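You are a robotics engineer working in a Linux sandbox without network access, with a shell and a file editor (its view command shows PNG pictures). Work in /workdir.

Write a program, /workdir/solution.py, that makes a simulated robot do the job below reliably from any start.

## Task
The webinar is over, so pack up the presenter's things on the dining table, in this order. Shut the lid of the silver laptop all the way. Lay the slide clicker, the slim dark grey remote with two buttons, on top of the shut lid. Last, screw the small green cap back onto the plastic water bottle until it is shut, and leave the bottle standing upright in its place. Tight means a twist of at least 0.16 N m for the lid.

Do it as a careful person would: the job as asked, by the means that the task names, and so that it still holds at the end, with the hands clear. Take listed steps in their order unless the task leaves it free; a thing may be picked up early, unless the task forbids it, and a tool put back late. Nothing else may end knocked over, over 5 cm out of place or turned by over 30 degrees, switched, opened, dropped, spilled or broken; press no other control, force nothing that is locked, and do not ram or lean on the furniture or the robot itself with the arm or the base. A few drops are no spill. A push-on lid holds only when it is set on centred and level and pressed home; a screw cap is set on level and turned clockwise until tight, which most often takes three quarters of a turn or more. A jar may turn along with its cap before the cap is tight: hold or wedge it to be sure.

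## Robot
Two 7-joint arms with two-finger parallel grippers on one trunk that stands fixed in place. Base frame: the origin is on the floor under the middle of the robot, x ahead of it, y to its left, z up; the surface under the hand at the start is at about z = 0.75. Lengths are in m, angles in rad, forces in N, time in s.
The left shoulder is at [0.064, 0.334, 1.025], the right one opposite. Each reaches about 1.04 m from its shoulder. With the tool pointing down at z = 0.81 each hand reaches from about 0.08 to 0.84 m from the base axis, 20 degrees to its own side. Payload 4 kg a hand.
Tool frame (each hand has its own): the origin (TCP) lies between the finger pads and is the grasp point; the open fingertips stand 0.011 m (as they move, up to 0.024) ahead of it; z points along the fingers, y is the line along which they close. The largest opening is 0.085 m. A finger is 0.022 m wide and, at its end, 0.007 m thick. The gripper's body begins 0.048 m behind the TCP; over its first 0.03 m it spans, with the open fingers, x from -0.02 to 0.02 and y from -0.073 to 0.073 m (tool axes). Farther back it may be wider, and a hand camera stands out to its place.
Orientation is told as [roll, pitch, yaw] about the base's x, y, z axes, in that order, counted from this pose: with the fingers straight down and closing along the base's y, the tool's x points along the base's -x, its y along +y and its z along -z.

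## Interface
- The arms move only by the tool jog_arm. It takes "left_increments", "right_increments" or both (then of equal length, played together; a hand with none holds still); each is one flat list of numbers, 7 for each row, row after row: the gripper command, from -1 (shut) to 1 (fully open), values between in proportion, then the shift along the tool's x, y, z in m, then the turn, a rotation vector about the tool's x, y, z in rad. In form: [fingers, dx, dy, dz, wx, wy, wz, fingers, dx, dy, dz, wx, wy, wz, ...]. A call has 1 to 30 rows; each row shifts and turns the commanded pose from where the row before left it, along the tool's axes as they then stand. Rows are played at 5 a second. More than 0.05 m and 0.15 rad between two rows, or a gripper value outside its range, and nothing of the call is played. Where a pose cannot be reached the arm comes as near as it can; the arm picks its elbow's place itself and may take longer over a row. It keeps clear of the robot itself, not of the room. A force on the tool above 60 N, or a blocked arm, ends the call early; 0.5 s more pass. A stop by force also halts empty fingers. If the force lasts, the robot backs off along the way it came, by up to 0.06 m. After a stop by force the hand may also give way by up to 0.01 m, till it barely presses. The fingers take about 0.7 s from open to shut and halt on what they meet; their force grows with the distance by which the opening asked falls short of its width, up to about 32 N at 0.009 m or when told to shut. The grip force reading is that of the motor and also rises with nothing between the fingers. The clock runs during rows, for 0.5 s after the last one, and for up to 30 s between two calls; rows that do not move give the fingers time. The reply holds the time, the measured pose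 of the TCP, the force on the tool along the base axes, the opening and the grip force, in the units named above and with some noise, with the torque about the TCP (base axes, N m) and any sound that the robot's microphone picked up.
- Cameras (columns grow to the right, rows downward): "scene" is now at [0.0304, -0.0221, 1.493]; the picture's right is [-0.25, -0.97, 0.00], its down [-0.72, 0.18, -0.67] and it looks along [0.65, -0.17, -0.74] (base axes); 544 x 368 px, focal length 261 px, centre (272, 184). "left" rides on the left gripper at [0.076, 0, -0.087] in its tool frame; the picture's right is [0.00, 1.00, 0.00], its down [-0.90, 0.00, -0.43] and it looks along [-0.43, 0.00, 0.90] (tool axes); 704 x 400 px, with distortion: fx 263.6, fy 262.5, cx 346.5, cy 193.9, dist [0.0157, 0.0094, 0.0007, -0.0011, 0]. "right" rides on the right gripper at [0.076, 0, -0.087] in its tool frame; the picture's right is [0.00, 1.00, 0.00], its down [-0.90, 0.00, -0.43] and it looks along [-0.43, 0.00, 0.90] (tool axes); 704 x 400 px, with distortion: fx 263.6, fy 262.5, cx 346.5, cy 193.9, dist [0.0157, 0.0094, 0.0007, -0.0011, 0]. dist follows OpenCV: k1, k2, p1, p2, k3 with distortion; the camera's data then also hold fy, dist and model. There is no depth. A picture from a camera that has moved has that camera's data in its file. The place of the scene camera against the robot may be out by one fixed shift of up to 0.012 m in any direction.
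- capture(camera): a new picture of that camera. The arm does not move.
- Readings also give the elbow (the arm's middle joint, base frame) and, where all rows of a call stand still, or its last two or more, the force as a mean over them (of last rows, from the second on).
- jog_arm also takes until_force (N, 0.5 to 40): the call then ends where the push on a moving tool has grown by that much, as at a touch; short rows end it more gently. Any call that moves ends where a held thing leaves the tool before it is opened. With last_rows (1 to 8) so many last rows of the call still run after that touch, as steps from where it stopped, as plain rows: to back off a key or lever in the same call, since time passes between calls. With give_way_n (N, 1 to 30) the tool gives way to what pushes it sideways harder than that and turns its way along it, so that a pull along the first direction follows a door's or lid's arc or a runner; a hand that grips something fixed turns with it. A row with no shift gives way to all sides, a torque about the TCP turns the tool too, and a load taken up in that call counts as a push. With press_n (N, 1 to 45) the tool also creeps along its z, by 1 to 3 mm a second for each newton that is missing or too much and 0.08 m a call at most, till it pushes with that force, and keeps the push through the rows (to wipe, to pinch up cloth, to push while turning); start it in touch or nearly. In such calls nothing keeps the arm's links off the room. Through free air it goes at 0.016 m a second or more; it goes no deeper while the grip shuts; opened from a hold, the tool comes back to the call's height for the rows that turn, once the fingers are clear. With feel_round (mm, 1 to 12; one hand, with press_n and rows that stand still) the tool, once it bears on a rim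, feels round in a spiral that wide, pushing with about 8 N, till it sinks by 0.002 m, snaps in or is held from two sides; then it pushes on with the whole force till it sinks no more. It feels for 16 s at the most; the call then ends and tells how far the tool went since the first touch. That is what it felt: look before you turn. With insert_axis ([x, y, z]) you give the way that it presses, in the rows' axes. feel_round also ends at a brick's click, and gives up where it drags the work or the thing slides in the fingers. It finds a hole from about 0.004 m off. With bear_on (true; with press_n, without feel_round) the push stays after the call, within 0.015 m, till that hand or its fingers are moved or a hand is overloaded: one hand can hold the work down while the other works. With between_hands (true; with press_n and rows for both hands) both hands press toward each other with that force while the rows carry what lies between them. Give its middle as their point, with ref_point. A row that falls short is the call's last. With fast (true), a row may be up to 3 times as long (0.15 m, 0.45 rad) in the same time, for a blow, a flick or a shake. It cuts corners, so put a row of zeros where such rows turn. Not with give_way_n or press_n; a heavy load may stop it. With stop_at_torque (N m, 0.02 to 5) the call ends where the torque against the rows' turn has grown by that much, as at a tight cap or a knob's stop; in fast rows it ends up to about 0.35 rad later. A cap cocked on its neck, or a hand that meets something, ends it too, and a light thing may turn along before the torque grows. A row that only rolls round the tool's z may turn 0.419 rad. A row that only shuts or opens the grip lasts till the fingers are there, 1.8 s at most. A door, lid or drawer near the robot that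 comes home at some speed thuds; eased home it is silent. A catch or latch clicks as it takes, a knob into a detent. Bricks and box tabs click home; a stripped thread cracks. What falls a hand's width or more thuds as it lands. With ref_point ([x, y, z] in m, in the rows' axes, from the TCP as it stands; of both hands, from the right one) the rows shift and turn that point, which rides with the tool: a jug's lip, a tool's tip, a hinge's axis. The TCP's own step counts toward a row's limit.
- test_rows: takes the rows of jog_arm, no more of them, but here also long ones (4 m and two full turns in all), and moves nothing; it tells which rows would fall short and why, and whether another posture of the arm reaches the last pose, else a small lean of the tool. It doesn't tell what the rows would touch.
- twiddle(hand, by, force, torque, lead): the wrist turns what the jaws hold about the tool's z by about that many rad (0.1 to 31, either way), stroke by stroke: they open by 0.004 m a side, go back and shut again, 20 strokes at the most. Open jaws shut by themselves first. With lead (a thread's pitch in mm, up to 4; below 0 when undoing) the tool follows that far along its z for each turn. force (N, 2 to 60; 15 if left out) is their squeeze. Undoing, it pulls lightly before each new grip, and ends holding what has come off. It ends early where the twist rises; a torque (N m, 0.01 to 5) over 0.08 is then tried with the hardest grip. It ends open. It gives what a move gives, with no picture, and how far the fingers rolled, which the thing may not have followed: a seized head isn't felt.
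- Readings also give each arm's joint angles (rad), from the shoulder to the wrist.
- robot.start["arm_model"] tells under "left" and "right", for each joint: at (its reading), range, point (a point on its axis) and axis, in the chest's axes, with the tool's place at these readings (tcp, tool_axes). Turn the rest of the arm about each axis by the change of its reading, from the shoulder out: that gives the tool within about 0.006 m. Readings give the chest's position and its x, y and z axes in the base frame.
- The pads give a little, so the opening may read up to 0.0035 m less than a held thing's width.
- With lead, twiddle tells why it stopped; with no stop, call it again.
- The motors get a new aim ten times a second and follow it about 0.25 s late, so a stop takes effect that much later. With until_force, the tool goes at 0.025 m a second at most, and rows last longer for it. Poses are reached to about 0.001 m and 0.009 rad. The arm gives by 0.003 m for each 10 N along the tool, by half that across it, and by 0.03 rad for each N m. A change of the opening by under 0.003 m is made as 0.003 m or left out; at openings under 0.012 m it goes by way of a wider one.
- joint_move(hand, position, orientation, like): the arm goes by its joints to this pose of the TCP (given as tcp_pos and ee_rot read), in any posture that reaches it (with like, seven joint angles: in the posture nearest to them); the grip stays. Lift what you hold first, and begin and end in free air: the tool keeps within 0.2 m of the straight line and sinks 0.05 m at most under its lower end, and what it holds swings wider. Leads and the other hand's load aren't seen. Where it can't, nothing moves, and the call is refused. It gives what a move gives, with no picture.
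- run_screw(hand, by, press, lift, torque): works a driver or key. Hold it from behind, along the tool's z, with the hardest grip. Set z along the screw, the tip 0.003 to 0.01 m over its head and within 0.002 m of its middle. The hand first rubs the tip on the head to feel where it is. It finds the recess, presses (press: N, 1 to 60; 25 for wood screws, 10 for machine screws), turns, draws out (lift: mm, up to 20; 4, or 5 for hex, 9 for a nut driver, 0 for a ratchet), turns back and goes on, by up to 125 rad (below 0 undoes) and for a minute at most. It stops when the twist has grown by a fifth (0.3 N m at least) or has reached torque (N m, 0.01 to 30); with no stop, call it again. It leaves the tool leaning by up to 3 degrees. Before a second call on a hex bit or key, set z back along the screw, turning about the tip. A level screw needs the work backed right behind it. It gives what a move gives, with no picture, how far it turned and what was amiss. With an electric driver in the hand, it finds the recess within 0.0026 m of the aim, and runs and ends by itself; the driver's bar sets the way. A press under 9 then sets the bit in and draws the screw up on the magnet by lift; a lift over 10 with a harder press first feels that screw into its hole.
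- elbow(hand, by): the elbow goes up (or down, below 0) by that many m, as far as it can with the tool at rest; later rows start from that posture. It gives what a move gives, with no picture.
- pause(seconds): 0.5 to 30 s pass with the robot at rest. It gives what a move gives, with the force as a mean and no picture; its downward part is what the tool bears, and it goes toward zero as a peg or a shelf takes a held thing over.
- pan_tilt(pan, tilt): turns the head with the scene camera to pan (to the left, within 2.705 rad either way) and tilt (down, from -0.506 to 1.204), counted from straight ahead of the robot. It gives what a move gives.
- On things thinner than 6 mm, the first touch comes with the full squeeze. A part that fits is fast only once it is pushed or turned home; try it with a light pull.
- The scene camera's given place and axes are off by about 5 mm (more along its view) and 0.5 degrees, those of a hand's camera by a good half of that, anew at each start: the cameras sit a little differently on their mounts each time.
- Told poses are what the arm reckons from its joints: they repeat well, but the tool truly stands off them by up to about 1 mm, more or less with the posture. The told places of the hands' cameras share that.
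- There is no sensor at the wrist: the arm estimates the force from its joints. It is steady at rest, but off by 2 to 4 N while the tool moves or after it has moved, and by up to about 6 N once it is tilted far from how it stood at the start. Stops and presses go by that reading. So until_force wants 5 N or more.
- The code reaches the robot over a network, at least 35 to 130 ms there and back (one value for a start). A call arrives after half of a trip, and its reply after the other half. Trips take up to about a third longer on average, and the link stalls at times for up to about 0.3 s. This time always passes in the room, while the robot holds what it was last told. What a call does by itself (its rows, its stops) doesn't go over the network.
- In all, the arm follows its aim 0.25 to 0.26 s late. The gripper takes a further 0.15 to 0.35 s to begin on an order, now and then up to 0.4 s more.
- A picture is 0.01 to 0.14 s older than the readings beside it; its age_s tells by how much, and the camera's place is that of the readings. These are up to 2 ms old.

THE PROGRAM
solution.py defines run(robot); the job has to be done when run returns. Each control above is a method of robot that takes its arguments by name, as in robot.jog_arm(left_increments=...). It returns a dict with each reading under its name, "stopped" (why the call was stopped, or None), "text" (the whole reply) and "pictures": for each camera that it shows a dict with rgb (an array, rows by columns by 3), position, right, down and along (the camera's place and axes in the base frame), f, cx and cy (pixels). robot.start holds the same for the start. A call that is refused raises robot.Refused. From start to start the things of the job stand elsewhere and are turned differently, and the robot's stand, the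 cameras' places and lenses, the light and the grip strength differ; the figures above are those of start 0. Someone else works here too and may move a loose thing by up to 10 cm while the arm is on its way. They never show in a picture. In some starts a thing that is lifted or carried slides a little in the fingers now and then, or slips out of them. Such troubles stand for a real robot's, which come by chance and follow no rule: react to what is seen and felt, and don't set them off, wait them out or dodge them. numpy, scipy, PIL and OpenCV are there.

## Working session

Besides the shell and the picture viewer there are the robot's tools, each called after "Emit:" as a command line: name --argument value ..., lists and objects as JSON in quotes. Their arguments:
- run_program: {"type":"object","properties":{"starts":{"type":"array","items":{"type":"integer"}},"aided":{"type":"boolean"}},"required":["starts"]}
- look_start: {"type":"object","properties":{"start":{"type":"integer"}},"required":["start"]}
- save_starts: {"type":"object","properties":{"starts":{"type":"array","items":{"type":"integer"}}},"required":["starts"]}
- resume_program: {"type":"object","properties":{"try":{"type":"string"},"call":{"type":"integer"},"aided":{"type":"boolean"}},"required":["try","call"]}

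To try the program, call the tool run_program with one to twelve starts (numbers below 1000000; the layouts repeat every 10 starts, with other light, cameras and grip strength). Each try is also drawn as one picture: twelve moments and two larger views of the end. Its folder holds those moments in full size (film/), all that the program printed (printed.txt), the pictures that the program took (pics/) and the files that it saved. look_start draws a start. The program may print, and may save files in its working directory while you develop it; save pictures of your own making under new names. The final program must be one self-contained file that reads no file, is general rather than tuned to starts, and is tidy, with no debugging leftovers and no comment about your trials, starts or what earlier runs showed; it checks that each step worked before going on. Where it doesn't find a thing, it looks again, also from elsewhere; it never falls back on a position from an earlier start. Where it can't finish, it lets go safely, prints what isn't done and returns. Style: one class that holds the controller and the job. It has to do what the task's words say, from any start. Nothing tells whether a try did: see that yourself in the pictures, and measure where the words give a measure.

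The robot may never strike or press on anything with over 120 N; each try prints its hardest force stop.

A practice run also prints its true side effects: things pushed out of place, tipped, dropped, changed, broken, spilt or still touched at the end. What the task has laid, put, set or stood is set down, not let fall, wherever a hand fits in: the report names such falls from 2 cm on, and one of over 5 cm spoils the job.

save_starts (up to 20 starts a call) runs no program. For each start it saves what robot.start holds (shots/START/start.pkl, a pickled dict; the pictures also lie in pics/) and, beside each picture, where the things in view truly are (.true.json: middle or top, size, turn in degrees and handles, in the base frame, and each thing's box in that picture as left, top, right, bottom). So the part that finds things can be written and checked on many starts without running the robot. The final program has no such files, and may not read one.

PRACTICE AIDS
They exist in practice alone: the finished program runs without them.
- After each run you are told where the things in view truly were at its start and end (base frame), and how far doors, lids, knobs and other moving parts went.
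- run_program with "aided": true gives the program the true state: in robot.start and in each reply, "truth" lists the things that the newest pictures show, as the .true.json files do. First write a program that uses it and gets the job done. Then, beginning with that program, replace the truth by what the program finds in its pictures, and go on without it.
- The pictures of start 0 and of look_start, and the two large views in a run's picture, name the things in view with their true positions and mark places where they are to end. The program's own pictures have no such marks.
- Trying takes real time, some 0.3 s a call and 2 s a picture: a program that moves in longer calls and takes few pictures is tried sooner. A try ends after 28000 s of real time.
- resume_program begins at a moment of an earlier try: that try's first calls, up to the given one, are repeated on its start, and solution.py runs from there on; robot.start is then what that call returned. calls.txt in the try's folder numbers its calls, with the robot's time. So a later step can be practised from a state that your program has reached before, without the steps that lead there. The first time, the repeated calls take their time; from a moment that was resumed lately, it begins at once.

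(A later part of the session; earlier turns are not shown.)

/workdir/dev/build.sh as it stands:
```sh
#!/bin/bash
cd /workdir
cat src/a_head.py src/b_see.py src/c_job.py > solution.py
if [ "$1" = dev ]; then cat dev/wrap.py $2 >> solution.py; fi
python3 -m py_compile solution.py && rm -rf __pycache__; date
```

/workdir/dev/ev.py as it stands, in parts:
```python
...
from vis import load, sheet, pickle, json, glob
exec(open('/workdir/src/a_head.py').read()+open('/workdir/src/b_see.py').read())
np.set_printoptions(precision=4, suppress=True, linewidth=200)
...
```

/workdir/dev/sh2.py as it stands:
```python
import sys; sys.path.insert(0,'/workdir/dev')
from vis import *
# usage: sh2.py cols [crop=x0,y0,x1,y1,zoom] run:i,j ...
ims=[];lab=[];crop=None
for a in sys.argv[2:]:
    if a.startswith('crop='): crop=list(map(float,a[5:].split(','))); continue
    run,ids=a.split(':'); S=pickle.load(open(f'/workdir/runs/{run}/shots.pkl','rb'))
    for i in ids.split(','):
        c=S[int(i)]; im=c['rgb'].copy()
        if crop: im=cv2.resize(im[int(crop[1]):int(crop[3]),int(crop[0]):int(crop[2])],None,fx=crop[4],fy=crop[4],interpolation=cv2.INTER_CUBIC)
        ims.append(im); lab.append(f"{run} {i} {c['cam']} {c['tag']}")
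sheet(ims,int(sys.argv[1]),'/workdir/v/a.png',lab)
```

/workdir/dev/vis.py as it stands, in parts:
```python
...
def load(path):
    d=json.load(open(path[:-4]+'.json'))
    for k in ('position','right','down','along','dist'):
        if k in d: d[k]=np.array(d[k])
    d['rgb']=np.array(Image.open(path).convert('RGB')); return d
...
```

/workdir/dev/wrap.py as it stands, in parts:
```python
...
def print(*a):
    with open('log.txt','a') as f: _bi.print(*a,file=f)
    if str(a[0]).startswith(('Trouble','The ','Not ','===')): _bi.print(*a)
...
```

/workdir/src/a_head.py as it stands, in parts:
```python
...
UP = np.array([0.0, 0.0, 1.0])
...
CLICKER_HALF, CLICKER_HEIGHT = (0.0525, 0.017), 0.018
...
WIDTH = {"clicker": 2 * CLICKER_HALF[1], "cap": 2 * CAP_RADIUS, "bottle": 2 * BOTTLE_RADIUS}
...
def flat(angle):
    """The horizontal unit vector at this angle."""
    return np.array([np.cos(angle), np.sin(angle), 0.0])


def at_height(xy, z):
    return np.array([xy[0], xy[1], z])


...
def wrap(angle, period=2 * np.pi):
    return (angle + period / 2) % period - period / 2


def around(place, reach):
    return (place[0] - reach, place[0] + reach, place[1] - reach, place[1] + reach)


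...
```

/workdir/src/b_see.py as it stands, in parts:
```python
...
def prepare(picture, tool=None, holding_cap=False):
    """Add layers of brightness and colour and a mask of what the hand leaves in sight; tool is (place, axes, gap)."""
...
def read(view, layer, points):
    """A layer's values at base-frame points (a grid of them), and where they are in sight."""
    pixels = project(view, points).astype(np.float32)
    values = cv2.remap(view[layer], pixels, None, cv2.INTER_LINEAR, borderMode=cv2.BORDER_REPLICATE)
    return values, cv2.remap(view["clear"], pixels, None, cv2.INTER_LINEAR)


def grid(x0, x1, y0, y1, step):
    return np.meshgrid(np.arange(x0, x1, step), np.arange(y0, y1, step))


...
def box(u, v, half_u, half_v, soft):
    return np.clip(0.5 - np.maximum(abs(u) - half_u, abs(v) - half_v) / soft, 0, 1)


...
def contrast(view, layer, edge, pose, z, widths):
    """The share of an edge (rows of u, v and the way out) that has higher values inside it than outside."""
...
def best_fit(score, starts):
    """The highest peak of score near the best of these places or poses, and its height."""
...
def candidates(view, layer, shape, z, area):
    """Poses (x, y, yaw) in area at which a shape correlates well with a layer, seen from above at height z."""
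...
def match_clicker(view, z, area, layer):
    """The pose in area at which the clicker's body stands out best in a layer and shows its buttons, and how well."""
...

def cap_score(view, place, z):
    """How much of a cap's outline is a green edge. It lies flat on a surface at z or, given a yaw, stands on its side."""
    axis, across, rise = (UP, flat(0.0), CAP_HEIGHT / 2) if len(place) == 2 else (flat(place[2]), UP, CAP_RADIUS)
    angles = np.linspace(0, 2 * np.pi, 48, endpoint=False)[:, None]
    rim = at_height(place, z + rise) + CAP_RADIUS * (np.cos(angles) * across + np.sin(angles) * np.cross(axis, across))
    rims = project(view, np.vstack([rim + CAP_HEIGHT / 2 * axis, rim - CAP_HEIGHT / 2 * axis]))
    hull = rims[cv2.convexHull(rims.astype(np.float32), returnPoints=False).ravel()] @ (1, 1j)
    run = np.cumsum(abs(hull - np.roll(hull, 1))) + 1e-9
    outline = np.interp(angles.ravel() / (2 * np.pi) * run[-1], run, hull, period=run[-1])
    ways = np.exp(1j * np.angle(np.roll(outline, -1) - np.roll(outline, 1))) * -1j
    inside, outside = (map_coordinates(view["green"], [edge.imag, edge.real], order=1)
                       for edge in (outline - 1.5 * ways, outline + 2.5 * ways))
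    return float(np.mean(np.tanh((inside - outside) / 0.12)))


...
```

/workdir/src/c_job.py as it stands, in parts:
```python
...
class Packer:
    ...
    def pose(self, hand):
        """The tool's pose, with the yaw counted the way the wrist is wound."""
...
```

```bash
cd /workdir && sed -n 75,100p runs/036_start26/log.txt | cut -c1-110 | grep -A2 "pic"; python3 dev/sh2.py 2 crop=150,40,560,300,1.4 036_start26:14,15,16,19
```

```text
#56 pic15 left search<pick s=[0.541, -0.262, 0.767],7.0,90 w=[0.621, -0.199, 0.856],-89.0,0 l=[0.45, -0.1, 0.7
      match_clicker [ 0.5476 -0.2745  0.0705] 0.816 2.5s
      match_clicker [ 0.5392 -0.2598  0.0723] 0.815 2.9s
--
#57 t=154.5 l travel<pick [0.5416, -0.2744, 0.8762] [-0.004, -0.503, 0.073] F [-1.2, 0.1, 1.4] Tz 0.01 g 0.054
#59 pic16 left look_again<pick s=[0.541, -0.262, 0.767],7.0,90 w=[0.621, -0.199, 0.856],-89.0,0 l=[0.45, -0.1,
      match_clicker [ 0.5666 -0.264   0.0036] 0.702 1.1s
      match_clicker [ 0.5384 -0.2654  0.0483] 0.645 1.1s
--
#60 t=160.6 l to_height<pick [0.5415, -0.2757, 0.8739] [-0.004, -0.503, 0.073] F [-2.8, 0.0, -0.8] Tz 0.16 g 0
#62 pic17 left pick<<genexpr> s=[0.541, -0.262, 0.767],7.0,90 w=[0.621, -0.199, 0.856],-89.0,0 l=[0.45, -0.1, 
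      match_clicker [ 0.5642 -0.2634  0.0154] 0.712 2.6s
      match_clicker [ 0.6917 -0.01    5.7493] 0.711 2.6s
--
#65 pic18 left search<pick s=[0.541, -0.262, 0.767],7.0,90 w=[0.621, -0.199, 0.856],-89.0,0 l=[0.45, -0.1, 0.7
      match_clicker [ 0.5492 -0.2752 -0.0069] 0.733 2.8s
      match_clicker [ 0.5385 -0.2544  0.0222] 0.717 2.6s
--
#68 pic19 left search<pick s=[0.541, -0.262, 0.767],7.0,90 w=[0.621, -0.199, 0.856],-89.0,0 l=[0.45, -0.1, 0.7
      match_clicker [ 0.5472 -0.2734  0.0582] 0.824 2.9s
      match_clicker [ 0.5385 -0.2597  0.0804] 0.822 2.7s
--
#69 t=200.1 l travel<pick [0.5389, -0.2753, 0.8751] [0.002, -0.496, 0.056] F [-3.6, -1.7, 0.5] Tz 0.12 g 0.054
```

View /workdir/v/a.png

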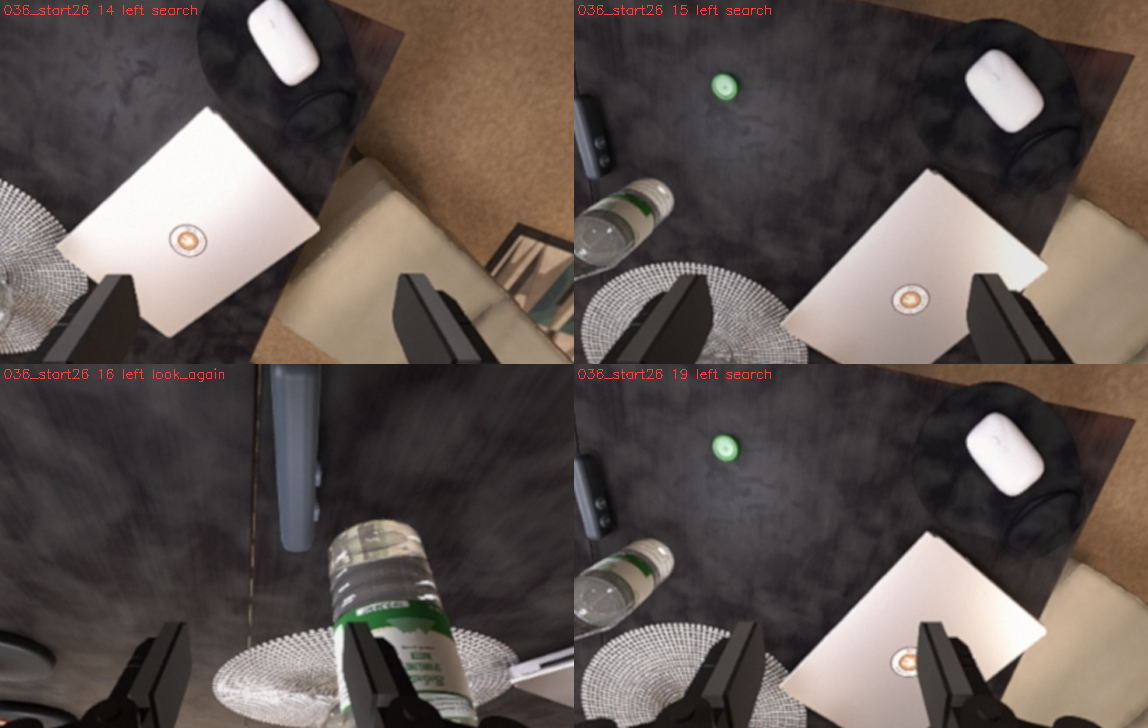

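```bash
cd /workdir
cp -r src dev/src_v1 && python3 - <<'E'
p='/workdir/src/b_see.py'; s=open(p).read()
new='''def match_clicker_on_side(view, z, area, layer):
    """The pose in area at which the outline of the clicker, standing on a long side at z, fits best, and how well."""
    length, width, top = CLICKER_HALF[0], CLICKER_HEIGHT / 2, z + WIDTH["clicker"]
    u, v = grid(-0.066, 0.067, -0.024, 0.025, 0.003)
    shape = u, v, box(u, v, length, width + 0.002, 0.004)
    edges = [np.array([(u, side * width, 0, side) for u in np.linspace(-0.042, 0.042, 12)]) for side in (-1, 1)]
    edges += [np.array([(side * length, v, side, 0) for v in (-0.003, 0.0, 0.003)]) for side in (-1, 1)]

    def score(pose):
        camera = [(view["position"][:2] - pose[:2]) @ flat(pose[2] + turn)[:2] for turn in (0, np.pi / 2)]
        heights = [z + 0.005 if (camera - edge[0, :2]) @ edge[0, 2:] > 0 else top - 0.005 for edge in edges]
        fits = [contrast(view, layer, edge, pose, height, (0.002, 0.004, 0.006)) for edge, height in zip(edges, heights)]
        return np.average(fits, weights=(3, 3, 2, 2))

    return best_fit(score, candidates(view, layer, shape, top - 0.012, area))


def buttons_score(view, face, axis):
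    """How plainly two light buttons show side by side on an upright face with this middle and long axis."""
    u, v = grid(-0.04, 0.0405, -0.008, 0.0055, 0.001)
    centres = face + u[..., None] * axis + v[..., None] * UP
    discs = np.zeros(u.shape)
    for angle in np.arange(12) * np.pi / 6:
        way = np.cos(angle) * axis + np.sin(angle) * UP
        inside, outside = (read(view, "light", centres + radius * way)[0] for radius in (0.0055, 0.0105))
        discs += np.tanh((inside - outside) / 0.1) / 12
    return float(np.minimum(discs[:, 24:], discs[:, :-24]).max())


def cap_score('''
s=s.replace('def cap_score(',new,1); open(p,'w').write(s)
E
dev/build.sh final; cat > dev/t19.py <<'E'
import sys,pickle,glob; sys.path.insert(0,'/workdir')
import numpy as np, solution as S
from scipy.spatial.transform import Rotation
np.set_printoptions(precision=3,suppress=True)
def view(c):
    if c['cam']=='scene': return S.prepare(c)
    r=c['read'];h=c['cam']
    return S.prepare(c,(np.array(r[h+'_tcp_pos']),Rotation.from_euler('xyz',r[h+'_ee_rot']).as_matrix()@S.POINTING_DOWN,r[h+'_finger_gap']))
if __name__=='__main__':
  for a in sys.argv[1:]:
    run,ids=a.split(':'); sh=pickle.load(open(f'/workdir/runs/{run}/shots.pkl','rb'))
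    for i in map(int,ids.split(',')):
        c=sh[i]; v=view(c); t=c['truth']['slide clicker']; p=np.array(t['centre'])
        z=0.773 if p[2]>0.778 else 0.75
        out=[]
        for layer in ['blue']+['dark']*(z>0.76):
            q,s=S.match_clicker_on_side(v,z,S.around(p,0.12),layer); q2,s2=S.match_clicker(v,z+0.018,S.around(p,0.12),layer)
            ac=S.flat(q[2]+np.pi/2); sd=np.sign(ac@(v['position']-S.at_height(q,0)))
            b=S.buttons_score(v,S.at_height(q,z+0.017)+0.009*sd*ac,S.flat(q[2]))
            out+=[layer,'side %.2f err'%s,(q[:2]-p[:2])*1000,'%.0f'%np.degrees(S.wrap(q[2]-np.radians(t['yaw']),np.pi)),'flat %.2f btn %.2f off %.2f'%(s2,b,ac@(v['position']-S.at_height(q,0)))]
        print(run,i,c['tag'],'tilt',t.get('tilt'),*out)
E
python3 dev/t19.py 036_start26:6,11,12,15,16,17,19,20,21
```

```text
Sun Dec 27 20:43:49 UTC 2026
036_start26 6 look_again tilt 0 blue side 0.69 err [ -9.994 -10.448] -0 flat 0.99 btn 0.35 off -0.01
036_start26 11 look_again tilt 0 blue side 0.73 err [-2.912  5.971] 2 flat 0.99 btn 0.65 off -0.01
036_start26 12 look_again tilt 0 blue side 0.71 err [3.96  4.879] 8 flat 0.99 btn 0.67 off 0.01
036_start26 15 search tilt 90 blue side 0.92 err [ 6.233 -7.708] 2 flat 0.82 btn 1.00 off 0.33
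036_start26 16 look_again tilt 90 blue side 1.00 err [ 2.412 -2.839] 2 flat 0.72 btn 0.17 off 0.00
036_start26 17 pick tilt 90 blue side 1.00 err [ 2.073 -2.567] 2 flat 0.73 btn 0.15 off -0.00
036_start26 19 search tilt 90 blue side 0.93 err [ 5.72  -7.139] -1 flat 0.82 btn 0.99 off -0.32
036_start26 20 look_again tilt 90 blue side 1.00 err [ 0.977 -2.816] 2 flat 0.73 btn 0.87 off -0.00
036_start26 21 pick tilt 90 blue side 1.00 err [ 2.91  -2.593] 2 flat 0.73 btn 0.28 off 0.00
```

```bash
cd /workdir; ls; ls dev src; wc -l src/*; cat src/a_head.py
```

```text
data
dev
old
pics
runs
shots
solution.py
src
start0
v
dev:
b_see_v1.py
base.py
brief.py
build.sh
e1.py
e2.py
e3.py
ends.py
ev.py
final_v1.py
log.sh
mkset.py
sh2.py
show.py
src_v1
t1.py
t10.py
t11.py
t12.py
t13.py
t14.py
t15.py
t16.py
t17.py
t18.py
t19.py
t2.py
t3.py
t4.py
t5.py
t6.py
t7.py
t8.py
t9.py
vis.py
wrap.py
x_curve.py
x_drop.py
x_edge.py
x_flip.py
x_put.py
x_reach.py
x_seat.py
x_tight.py

src:
a_head.py
b_see.py
c_job.py
  133 src/a_head.py
  282 src/b_see.py
  703 src/c_job.py
 1118 total
"""Shut the laptop, lay the slide clicker on it, and screw the cap onto the water bottle."""

from itertools import product

import cv2
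import numpy as np
from scipy.ndimage import map_coordinates
from scipy.optimize import minimize
from scipy.spatial.transform import Rotation

# The robot. A tool pose is a position, a yaw and a lean (horizontal direction times angle).
SHOULDER = {"left": np.array([0.06, 0.33, 1.025]), "right": np.array([0.06, -0.33, 1.025])}
OTHER = {"left": "right", "right": "left"}
WRIST_TO_TCP = 0.3095
WRIST_REACH = (0.26, 0.725)
MAX_GAP, FINGER_WIDTH, FINGER_PLAY = 0.085, 0.022, 0.02
UP = np.array([0.0, 0.0, 1.0])
POINTING_DOWN = np.diag([-1.0, 1.0, -1.0])

# The things. Heights count from the table top. A thing's place is x, y and, unless it is round from above, a yaw.
TABLE = 0.75
WORK_AREA = (0.25, 0.86, -0.62, 0.40)
LAPTOP_HALF = (0.176, 0.1215)
DECK_HEIGHT, SHUT_HEIGHT = 0.015, 0.023
HINGE_BACK, HINGE_HEIGHT = 0.118, 0.014
LID_LENGTH, LID_THICKNESS, LID_WIDEST = 0.24, 0.010, np.radians(105)
CLICKER_HALF, CLICKER_HEIGHT = (0.0525, 0.017), 0.018
CAP_RADIUS, CAP_HEIGHT = 0.016, 0.013
BOTTLE_RADIUS, BOTTLE_HEIGHT = 0.032, 0.213
RING_RADIUS, RING_HEIGHT = 0.0157, 0.202
BAND_HEIGHT, LABEL_HEIGHT = 0.070, 0.097
WIDTH = {"clicker": 2 * CLICKER_HALF[1], "cap": 2 * CAP_RADIUS, "bottle": 2 * BOTTLE_RADIUS}
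LEAST_LIKENESS = {"open laptop": 0.72, "shut laptop": 0.72, "clicker": 0.8, "cap": 0.8, "bottle": 0.12, "neck": 0.17}
TIGHT_TWIST = 0.35

# Tilts of the hand about the fingers' closing line; above 0 the camera is on the low side.
GRASP_TILTS = (0.0, 0.25, -0.25, 0.5, -0.5, -0.75)
QUARTER_TURN = (0.68, 0.68 - np.pi / 2)

# Places to look from with a hand's camera: x, y, z and the wrist's swivel.
LOOKOUTS = {"left": [(0.47, 0.25, 1.20, 0.55), (0.45, 0.05, 1.15, 0.8), (0.55, 0.20, 1.14, 1.6), (0.34, 0.20, 1.15, 0.55)],
            "right": [(0.42, -0.30, 1.20, 5.75), (0.52, -0.20, 1.14, 5.5), (0.32, -0.25, 1.15, 5.75), (0.47, -0.48, 1.15, 5.75)]}
ASIDE = {"left": (0.42, 0.36, 1.15, 0.8), "right": (0.30, -0.56, 1.18, 5.6)}


def flat(angle):
    """The horizontal unit vector at this angle."""
    return np.array([np.cos(angle), np.sin(angle), 0.0])


def at_height(xy, z):
    return np.array([xy[0], xy[1], z])


def apart(a, b):
    """Horizontal distance."""
    return float(np.hypot(a[0] - b[0], a[1] - b[1]))


def wrap(angle, period=2 * np.pi):
    return (angle + period / 2) % period - period / 2


def around(place, reach):
    return (place[0] - reach, place[0] + reach, place[1] - reach, place[1] + reach)


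def tips_ahead(gap):
    """How far the fingertips stand ahead of the TCP at this opening."""
    return np.sqrt(0.057 ** 2 - (gap / 2 - 0.006) ** 2) - 0.033


def tip_depth(gap, tilt):
    """How far the fingertips' lowest corner is below the TCP."""
    return tips_ahead(gap) * np.cos(tilt) + FINGER_WIDTH / 2 * abs(np.sin(tilt))


def hand_balls(gap):
    """Balls (x, y, z in the tool's axes and radius) that cover the fingers, the wrist and its cameras."""
    half, tip = gap / 2, tips_ahead(gap)
    balls = [(x, half + 0.003, tip - z, 0.006) for x in (-0.006, 0.006) for z in (0.004, 0.02)]
    balls += [(0, half + 0.006, tip - 0.04, 0.015), (0, half + 0.017, tip - 0.06, 0.018), (0, 0.05, -0.072, 0.022),
              (0, 0.015, -0.065, 0.025), (0.082, 0, -0.1, 0.023), (0.055, 0.028, -0.16, 0.029)]
    balls += [(0, 0, -z, 0.049) for z in (0.12, 0.16, 0.2, 0.24, 0.3)]
    return np.vstack([balls, np.multiply(balls, (1, -1, 1, 1))])


def tool_axes(yaw, lean=(0.0, 0.0)):
    return (Rotation.from_rotvec([lean[1], -lean[0], 0]) * Rotation.from_rotvec(yaw * UP)).as_matrix() @ POINTING_DOWN


def heading(hand, place):
    """The direction from the shoulder to a place. The wrist can swivel from just past it to nearly a full turn on."""
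    return np.arctan2(place[1] - SHOULDER[hand][1], place[0] - SHOULDER[hand][0])


def make_pose(place, yaw, lean=(0.0, 0.0)):
    return np.array([*place, yaw, *lean], float)


def swivelled(hand, place, swivel):
    """The pose that points straight down at a place, with the wrist swivelled this far."""
    return make_pose(place, heading(hand, place) + swivel)


def raised(pose, by):
    return pose + make_pose(by * UP, 0.0)


def tilt_of(pose):
    return float(pose[4:] @ flat(pose[3])[:2])


def grip_pose(spot, yaw, tilt, gap):
    """The tilted pose in which the fingertips just touch the surface, astride a low thing that lies at spot."""
    depth = tip_depth(gap, tilt)
    return make_pose(spot + depth * UP - (depth - 0.012) * np.tan(tilt) * flat(yaw), yaw, tilt * flat(yaw)[:2])


def between(poses, step, turn):
    """Poses along the straight lines through these, in steps of at most this shift and turn."""
    path = [poses[0]]
    for a, b in zip(poses, poses[1:]):
        count = max(1, int(np.ceil(max(np.linalg.norm((b - a)[:3]) / step, np.linalg.norm((b - a)[3:]) / turn))))
        path.extend(np.linspace(a, b, count + 1)[1:])
    return path


def in_reach(hand, pose):
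    wrist = pose[:3] - WRIST_TO_TCP * tool_axes(pose[3], pose[4:])[:, 2]
    return WRIST_REACH[0] < np.linalg.norm(wrist - SHOULDER[hand]) < WRIST_REACH[1]
```

```bash
cd /workdir; cat src/b_see.py
```

```text
# ---------------------------------------------------------------- pictures

def project(view, points):
    """Pixel places of base-frame points; points outside the lens's field fall off the picture."""
    offset = np.asarray(points, float) - view["position"]
    depth = np.maximum(offset @ view["along"], 1e-3)
    x = np.clip(offset @ view["right"] / depth, -3, 3)
    y = np.clip(offset @ view["down"] / depth, -3, 3)
    k1, k2, p1, p2, k3 = view.get("dist", np.zeros(5))
    r2 = x * x + y * y
    gain = 1 + r2 * (k1 + r2 * (k2 + r2 * k3))
    u = x * gain + 2 * p1 * x * y + p2 * (r2 + 2 * x * x)
    v = y * gain + 2 * p2 * x * y + p1 * (r2 + 2 * y * y)
    return np.stack([view["cx"] + view["f"] * u, view["cy"] + view.get("fy", view["f"]) * v], -1) - 0.5


def on_plane(view, pixel, z):
    """The point at height z that a pixel shows."""
    lens = np.array([[view["f"], 0, view["cx"]], [0, view.get("fy", view["f"]), view["cy"]], [0, 0, 1]])
    x, y = cv2.undistortPoints(np.array([[pixel]], float) + 0.5, lens, view.get("dist", np.zeros(5)))[0, 0]
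    ray = view["along"] + x * view["right"] + y * view["down"]
    return view["position"] + ray * (z - view["position"][2]) / min(ray[2], -1e-3)


def prepare(picture, tool=None, holding_cap=False):
    """Add layers of brightness and colour and a mask of what the hand leaves in sight; tool is (place, axes, gap)."""
    view = dict(picture)
    rgb = view["rgb"].astype(np.float32)
    smooth = cv2.GaussianBlur(rgb, (0, 0), 0.6)
    balance = np.minimum(np.median((smooth[..., 1:2] + 2) / (smooth + 2), (0, 1)), 1)
    red, green, blue = np.log(smooth * balance + 12).transpose(2, 0, 1)
    view["light"] = np.log(rgb.mean(2) + 25)
    view["dark"] = -view["light"]
    view["green"] = np.clip(green - np.maximum(red, blue), 0, 0.3)
    view["blue"] = 6 * cv2.GaussianBlur(np.log((smooth[..., 2] + 25) / (smooth[..., 0] + 25)), (0, 0), 0.8)
    clear = np.ones(rgb.shape[:2], np.uint8)
    if tool is not None:
        place, axes, gap = tool
        half, tip = gap / 2, tips_ahead(gap)
        finger = [(x, half + y, tip + z) for x in (-0.012, 0.012) for y, z in ((0, 0), (0.009, 0), (0, -0.075), (0.02, -0.04))]
        links = [(x, half + y, tip + z) for x in (-0.018, 0.018) for y, z in ((0, -0.055), (0.026, -0.048), (0.045, -0.08), (0, -0.1))]
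        cap = [(x, y, z) for x, y in ((-0.02, 0), (-0.02, 0.016), (0.012, 0.016), (0.018, 0)) for z in (0.008, 0.028)]
        for part in [finger, links] + [cap] * holding_cap:
            for side in (-1, 1):
                corners = project(view, place + (np.array(part) * (1, side, 1)) @ axes.T)
                cv2.fillConvexPoly(clear, cv2.convexHull(np.rint(corners).astype(np.int32)), 0)
    view["clear"] = cv2.erode(clear, np.ones((7, 7), np.uint8)).astype(np.float32)
    return view


def read(view, layer, points):
    """A layer's values at base-frame points (a grid of them), and where they are in sight."""
    pixels = project(view, points).astype(np.float32)
    values = cv2.remap(view[layer], pixels, None, cv2.INTER_LINEAR, borderMode=cv2.BORDER_REPLICATE)
    return values, cv2.remap(view["clear"], pixels, None, cv2.INTER_LINEAR)


def grid(x0, x1, y0, y1, step):
    return np.meshgrid(np.arange(x0, x1, step), np.arange(y0, y1, step))


def laid_out(u, v, pose, z):
    """Base-frame points for the coordinates u, v of a thing lying at pose (x, y, yaw)."""
    return at_height(pose, z) + u[..., None] * flat(pose[2]) + v[..., None] * flat(pose[2] + np.pi / 2)


def box(u, v, half_u, half_v, soft):
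    return np.clip(0.5 - np.maximum(abs(u) - half_u, abs(v) - half_v) / soft, 0, 1)


def likeness(view, layer, shape, pose, z):
    """Correlation of a shape (u, v and the shade there) with a layer at this pose, less for what is out of sight."""
    u, v, shade = shape
    values, weight = read(view, layer, laid_out(u, v, pose, z))
    seen = weight.mean()
    if seen < 0.3:
        return 0.0
    values = values - np.average(values, weights=weight)
    shade = shade - np.average(shade, weights=weight)
    spread = (np.mean(weight * values ** 2) + 0.002) * np.mean(weight * shade ** 2)
    return float(np.mean(weight * values * shade) / np.sqrt(spread + 1e-9) * min(1.0, 0.25 + seen))


def contrast(view, layer, edge, pose, z, widths):
    """The share of an edge (rows of u, v and the way out) that has higher values inside it than outside."""
    u, v, out_u, out_v = edge.T
    offsets = np.r_[widths, np.negative(widths)][:, None]
    values, seen = read(view, layer, laid_out(u - offsets * out_u, v - offsets * out_v, pose, z))
    (inside, outside), seen = np.split(values, 2), seen.min(0)
    return float(np.sum(seen * np.tanh((inside - outside) / 0.15).mean(0)) / max(seen.sum(), 0.75 * len(seen)))


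def best_fit(score, starts):
    """The highest peak of score near the best of these places or poses, and its height."""
    peaks = []
    for start in sorted(starts, key=score, reverse=True)[:5]:
        simplex = np.vstack([start, start + np.diag((0.003, 0.003, 0.05)[:len(start)])])
        peak = minimize(lambda p: -score(p), start, method="Nelder-Mead",
                        options={"initial_simplex": simplex, "xatol": 1e-4, "fatol": 1e-3})
        peaks.append((peak.x, -peak.fun))
    return max(peaks, key=lambda peak: peak[1], default=(None, 0.0))


def candidates(view, layer, shape, z, area):
    """Poses (x, y, yaw) in area at which a shape correlates well with a layer, seen from above at height z."""
    u, v, shade = shape
    step, margin = u[0, 1] - u[0, 0], np.hypot(u, v).max()
    middle = ((area[0] + area[1]) / 2, (area[2] + area[3]) / 2)
    half = np.hypot(area[1] - area[0], area[3] - area[2]) / 2 + margin
    xs, ys = grid(-half, half, -half, half, step)
    values, weight = read(view, layer, laid_out(xs, ys, (*middle, 0.0), z))
    if weight.sum() < shade.size / 3:
        return []
    nearby = cv2.blur(values * weight, shade.shape) + 1e-3 * np.average(values, weights=weight)
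    values = weight * values + (1 - weight) * nearby / (cv2.blur(weight, shade.shape) + 1e-3)
    values = (values - values.mean()).astype(np.float32)
    shade = (shade - shade.mean()).astype(np.float32)
    poses = []
    for yaw in np.arange(0, 2 * np.pi, np.radians(7.5)):
        turn = cv2.getRotationMatrix2D((half / step, half / step), np.degrees(yaw), 1)
        turned = cv2.warpAffine(values, turn, values.shape)
        fit = cv2.matchTemplate(turned, shade, cv2.TM_CCORR)
        rows, columns = fit.shape
        mean, square = (cv2.blur(a, shade.shape[::-1], anchor=(0, 0))[:rows, :columns] for a in (turned, turned ** 2))
        fit /= np.sqrt(np.maximum(square - mean ** 2, 0) + 0.002)
        a, b = xs[:rows, :columns] - u[0, 0], ys[:rows, :columns] - v[0, 0]
        x = middle[0] + a * np.cos(yaw) - b * np.sin(yaw)
        y = middle[1] + a * np.sin(yaw) + b * np.cos(yaw)
        fit[(x < area[0]) | (x > area[1]) | (y < area[2]) | (y > area[3])] = -np.inf
        for _ in range(3):
            k = np.unravel_index(np.argmax(fit), fit.shape)
            if fit[k] > 0:
                poses.append((x[k], y[k], yaw))
                fit[np.hypot(x - x[k], y - y[k]) < margin] = -np.inf
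    return poses


def match_laptop(view, z, area, shut):
    """The pose in area at which the bright lid, or the deck with its dark keys, fits best, and how well."""
    u, v = grid(-0.2, 0.201, -0.145, 0.146 if shut else 0.111, 0.005)
    shape = u, v, box(u, v, *LAPTOP_HALF, 0.008) - (0.0 if shut else 0.8) * box(u, v - 0.042, 0.141, 0.056, 0.008)
    return best_fit(lambda pose: likeness(view, "light", shape, pose, z), candidates(view, "light", shape, z, area))


def match_clicker(view, z, area, layer):
    """The pose in area at which the clicker's body stands out best in a layer and shows its buttons, and how well."""
    length, width = CLICKER_HALF
    u, v = grid(-0.066, 0.067, -0.03, 0.031, 0.003)
    shape = u, v, box(u, v, length, width, 0.004)
    sides = np.array([(u, side * width, 0, side) for u in np.linspace(-0.045, 0.045, 12) for side in (-1, 1)])
    ends = np.array([(side * length, v, side, 0) for v in np.linspace(-0.01, 0.01, 5) for side in (-1, 1)])
    buttons = np.array([(u + 0.008 * np.cos(a), 0.008 * np.sin(a), np.cos(a), np.sin(a))
                        for u in (0.005, 0.0295) for a in np.arange(12) * np.pi / 6])

    def score(pose):
        body = [contrast(view, layer, edge, pose, z - 0.005, (0.002, 0.004, 0.006)) for edge in (sides, ends)]
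        return 0.4 * body[0] + 0.25 * body[1] + 0.35 * contrast(view, "light", buttons, pose, z + 0.001, (0.002, 0.003))

    return best_fit(score, candidates(view, layer, shape, z - 0.005, area))


def match_clicker_on_side(view, z, area, layer):
    """The pose in area at which the outline of the clicker, standing on a long side at z, fits best, and how well."""
    length, width, top = CLICKER_HALF[0], CLICKER_HEIGHT / 2, z + WIDTH["clicker"]
    u, v = grid(-0.066, 0.067, -0.024, 0.025, 0.003)
    shape = u, v, box(u, v, length, width + 0.002, 0.004)
    edges = [np.array([(u, side * width, 0, side) for u in np.linspace(-0.042, 0.042, 12)]) for side in (-1, 1)]
    edges += [np.array([(side * length, v, side, 0) for v in (-0.003, 0.0, 0.003)]) for side in (-1, 1)]

    def score(pose):
        camera = [(view["position"][:2] - pose[:2]) @ flat(pose[2] + turn)[:2] for turn in (0, np.pi / 2)]
        heights = [z + 0.005 if (camera - edge[0, :2]) @ edge[0, 2:] > 0 else top - 0.005 for edge in edges]
        fits = [contrast(view, layer, edge, pose, height, (0.002, 0.004, 0.006)) for edge, height in zip(edges, heights)]
        return np.average(fits, weights=(3, 3, 2, 2))

    return best_fit(score, candidates(view, layer, shape, top - 0.012, area))


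def buttons_score(view, face, axis):
    """How plainly two light buttons show side by side on an upright face with this middle and long axis."""
    u, v = grid(-0.04, 0.0405, -0.008, 0.0055, 0.001)
    centres = face + u[..., None] * axis + v[..., None] * UP
    discs = np.zeros(u.shape)
    for angle in np.arange(12) * np.pi / 6:
        way = np.cos(angle) * axis + np.sin(angle) * UP
        inside, outside = (read(view, "light", centres + radius * way)[0] for radius in (0.0055, 0.0105))
        discs += np.tanh((inside - outside) / 0.1) / 12
    return float(np.minimum(discs[:, 24:], discs[:, :-24]).max())


def cap_score(view, place, z):
    """How much of a cap's outline is a green edge. It lies flat on a surface at z or, given a yaw, stands on its side."""
    axis, across, rise = (UP, flat(0.0), CAP_HEIGHT / 2) if len(place) == 2 else (flat(place[2]), UP, CAP_RADIUS)
    angles = np.linspace(0, 2 * np.pi, 48, endpoint=False)[:, None]
    rim = at_height(place, z + rise) + CAP_RADIUS * (np.cos(angles) * across + np.sin(angles) * np.cross(axis, across))
    rims = project(view, np.vstack([rim + CAP_HEIGHT / 2 * axis, rim - CAP_HEIGHT / 2 * axis]))
    hull = rims[cv2.convexHull(rims.astype(np.float32), returnPoints=False).ravel()] @ (1, 1j)
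    run = np.cumsum(abs(hull - np.roll(hull, 1))) + 1e-9
    outline = np.interp(angles.ravel() / (2 * np.pi) * run[-1], run, hull, period=run[-1])
    ways = np.exp(1j * np.angle(np.roll(outline, -1) - np.roll(outline, 1))) * -1j
    inside, outside = (map_coordinates(view["green"], [edge.imag, edge.real], order=1)
                       for edge in (outline - 1.5 * ways, outline + 2.5 * ways))
    return float(np.mean(np.tanh((inside - outside) / 0.12)))


def match_cap(view, z, area):
    """The place in area, on a surface at z, of the green patch that is most like a cap, and how like."""
    _, labels, stats, _ = cv2.connectedComponentsWithStats((view["green"] > 0.1).astype(np.uint8))
    lying, standing = [np.array([area[0] + area[1], area[2] + area[3]]) / 2], []
    for label in np.flatnonzero(stats[1:, cv2.CC_STAT_AREA] >= 20) + 1:
        pixel = cv2.convexHull(cv2.findNonZero((labels == label).astype(np.uint8)))[:, 0].mean(0)
        low, high = (on_plane(view, pixel, z + rise)[:2] for rise in (CAP_HEIGHT / 2, CAP_RADIUS))
        if area[0] < low[0] < area[1] and area[2] < low[1] < area[3]:
            lying += [low + (a, b) for a in (-0.004, 0, 0.004) for b in (-0.004, 0, 0.004)]
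            standing += [np.array([*high, yaw]) for yaw in np.arange(0, np.pi, 0.2)]
    lying, standing = (best_fit(lambda place: cap_score(view, place, z), places) for places in (lying, standing))
    return max(lying, (standing[0], standing[1] - 0.05), key=lambda fit: fit[1])


def cap_edges(view, centre):
    """The picture's rows of the upper and the lower edge of a cap that is held in the fingers."""
    column, row = np.rint(project(view, centre)).astype(int)
    red, green, blue = view["rgb"][:, column - 8:column + 9].mean(1).T
    slope = np.gradient(cv2.GaussianBlur(green - (red + blue) / 2, (0, 0), 1.0).ravel())
    return row + np.array([np.argmax(slope[row - 45:row - 20]) - 45, np.argmin(slope[row + 20:row + 45]) + 20])


def cap_hollowness(view, top):
    """How much darker than its rim the middle of the cap's upper face is, with white glare taken out."""
    red, green, blue = (view["rgb"].astype(np.float32).transpose(2, 0, 1) / 255) ** 2.2
    matt = np.log(np.maximum(green - (red + blue) / 2, 0) + 0.004) / 2.2
    radius, angle = np.meshgrid(np.linspace(0, CAP_RADIUS, 33), np.linspace(0, 2 * np.pi, 48, endpoint=False))
    face = laid_out(radius * np.cos(angle), radius * np.sin(angle), (*top[:2], 0.0), top[2])
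    shades, _ = read({**view, "matt": matt}, "matt", face)
    return float(np.median(shades[:, radius[0] > 0.0132].max(1)) - shades[radius < 0.0108].mean())


def ring_score(view, x, y, table):
    """How plainly the near arc of the neck's green ring shows round each place of a grid."""
    facing = np.arctan2(view["position"][1] - y, view["position"][0] - x)
    centre = np.stack([x, y, np.full_like(x, table + RING_HEIGHT)], -1)
    thirds = np.zeros((3,) + x.shape)
    for k, turn in enumerate(np.linspace(-1.75, 1.75, 18)):
        way = np.stack([np.cos(facing + turn), np.sin(facing + turn), 0 * x], -1)
        on, seen = read(view, "green", centre + RING_RADIUS * way)
        inside, outside = (read(view, "green", centre + (RING_RADIUS + r) * way)[0] for r in (-0.007, 0.007))
        thirds[k // 6] += seen * (np.sqrt(on) - np.sqrt((inside + outside) / 2)) / 6
    return (thirds.mean(0) + thirds.min(0)) / 2


def label_score(view, x, y, table):
    """How plainly the label, white over a green band, shows on a bottle at each place of a grid."""
    facing = np.arctan2(view["position"][1] - y, view["position"][0] - x)
    band, white = np.zeros(x.shape), np.zeros(x.shape)
    for turn in np.linspace(-1.0, 1.0, 7):
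        wall = np.stack([x + BOTTLE_RADIUS * np.cos(facing + turn), y + BOTTLE_RADIUS * np.sin(facing + turn), 0 * x + table], -1)
        on, seen = read(view, "green", wall + BAND_HEIGHT * UP)
        above, below = (read(view, "green", wall + h * UP)[0] for h in (LABEL_HEIGHT, BAND_HEIGHT - 0.025))
        band += seen * (np.sqrt(on) - np.sqrt((above + below) / 2)) / 7
        white += seen * (read(view, "light", wall + LABEL_HEIGHT * UP)[0] - read(view, "light", wall + BAND_HEIGHT * UP)[0]) / 7
    return np.minimum(band, white + 0.1)


def match_bottle(views, table, area):
    """The place in area where ring and label agree best over the views, and how well."""
    x, y = grid(*area, 0.003)
    ring = sum(np.maximum(ring_score(view, x, y, table), 0) for view in views)
    label = sum(np.maximum(label_score(view, x, y, table), 0) for view in views)
    score = np.sqrt(ring * cv2.dilate(label, np.ones((3, 3), np.uint8)))
    k = np.unravel_index(np.argmax(score), score.shape)
    return np.array([x[k], y[k]]), float(score[k])


def match_ring(view, table, area):
    """The neck's place in area, finely, from a close view of its ring, and how plainly that shows."""
    x, y = grid(*area, 0.00025)
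    plainly_green = {**view, "green": np.maximum(view["green"] - 0.06, 0)}
    score = cv2.GaussianBlur(ring_score(plainly_green, x, y, table), (0, 0), 3)
    k = np.unravel_index(np.argmax(score), score.shape)
    return np.array([x[k], y[k]]), float(score[k])
```

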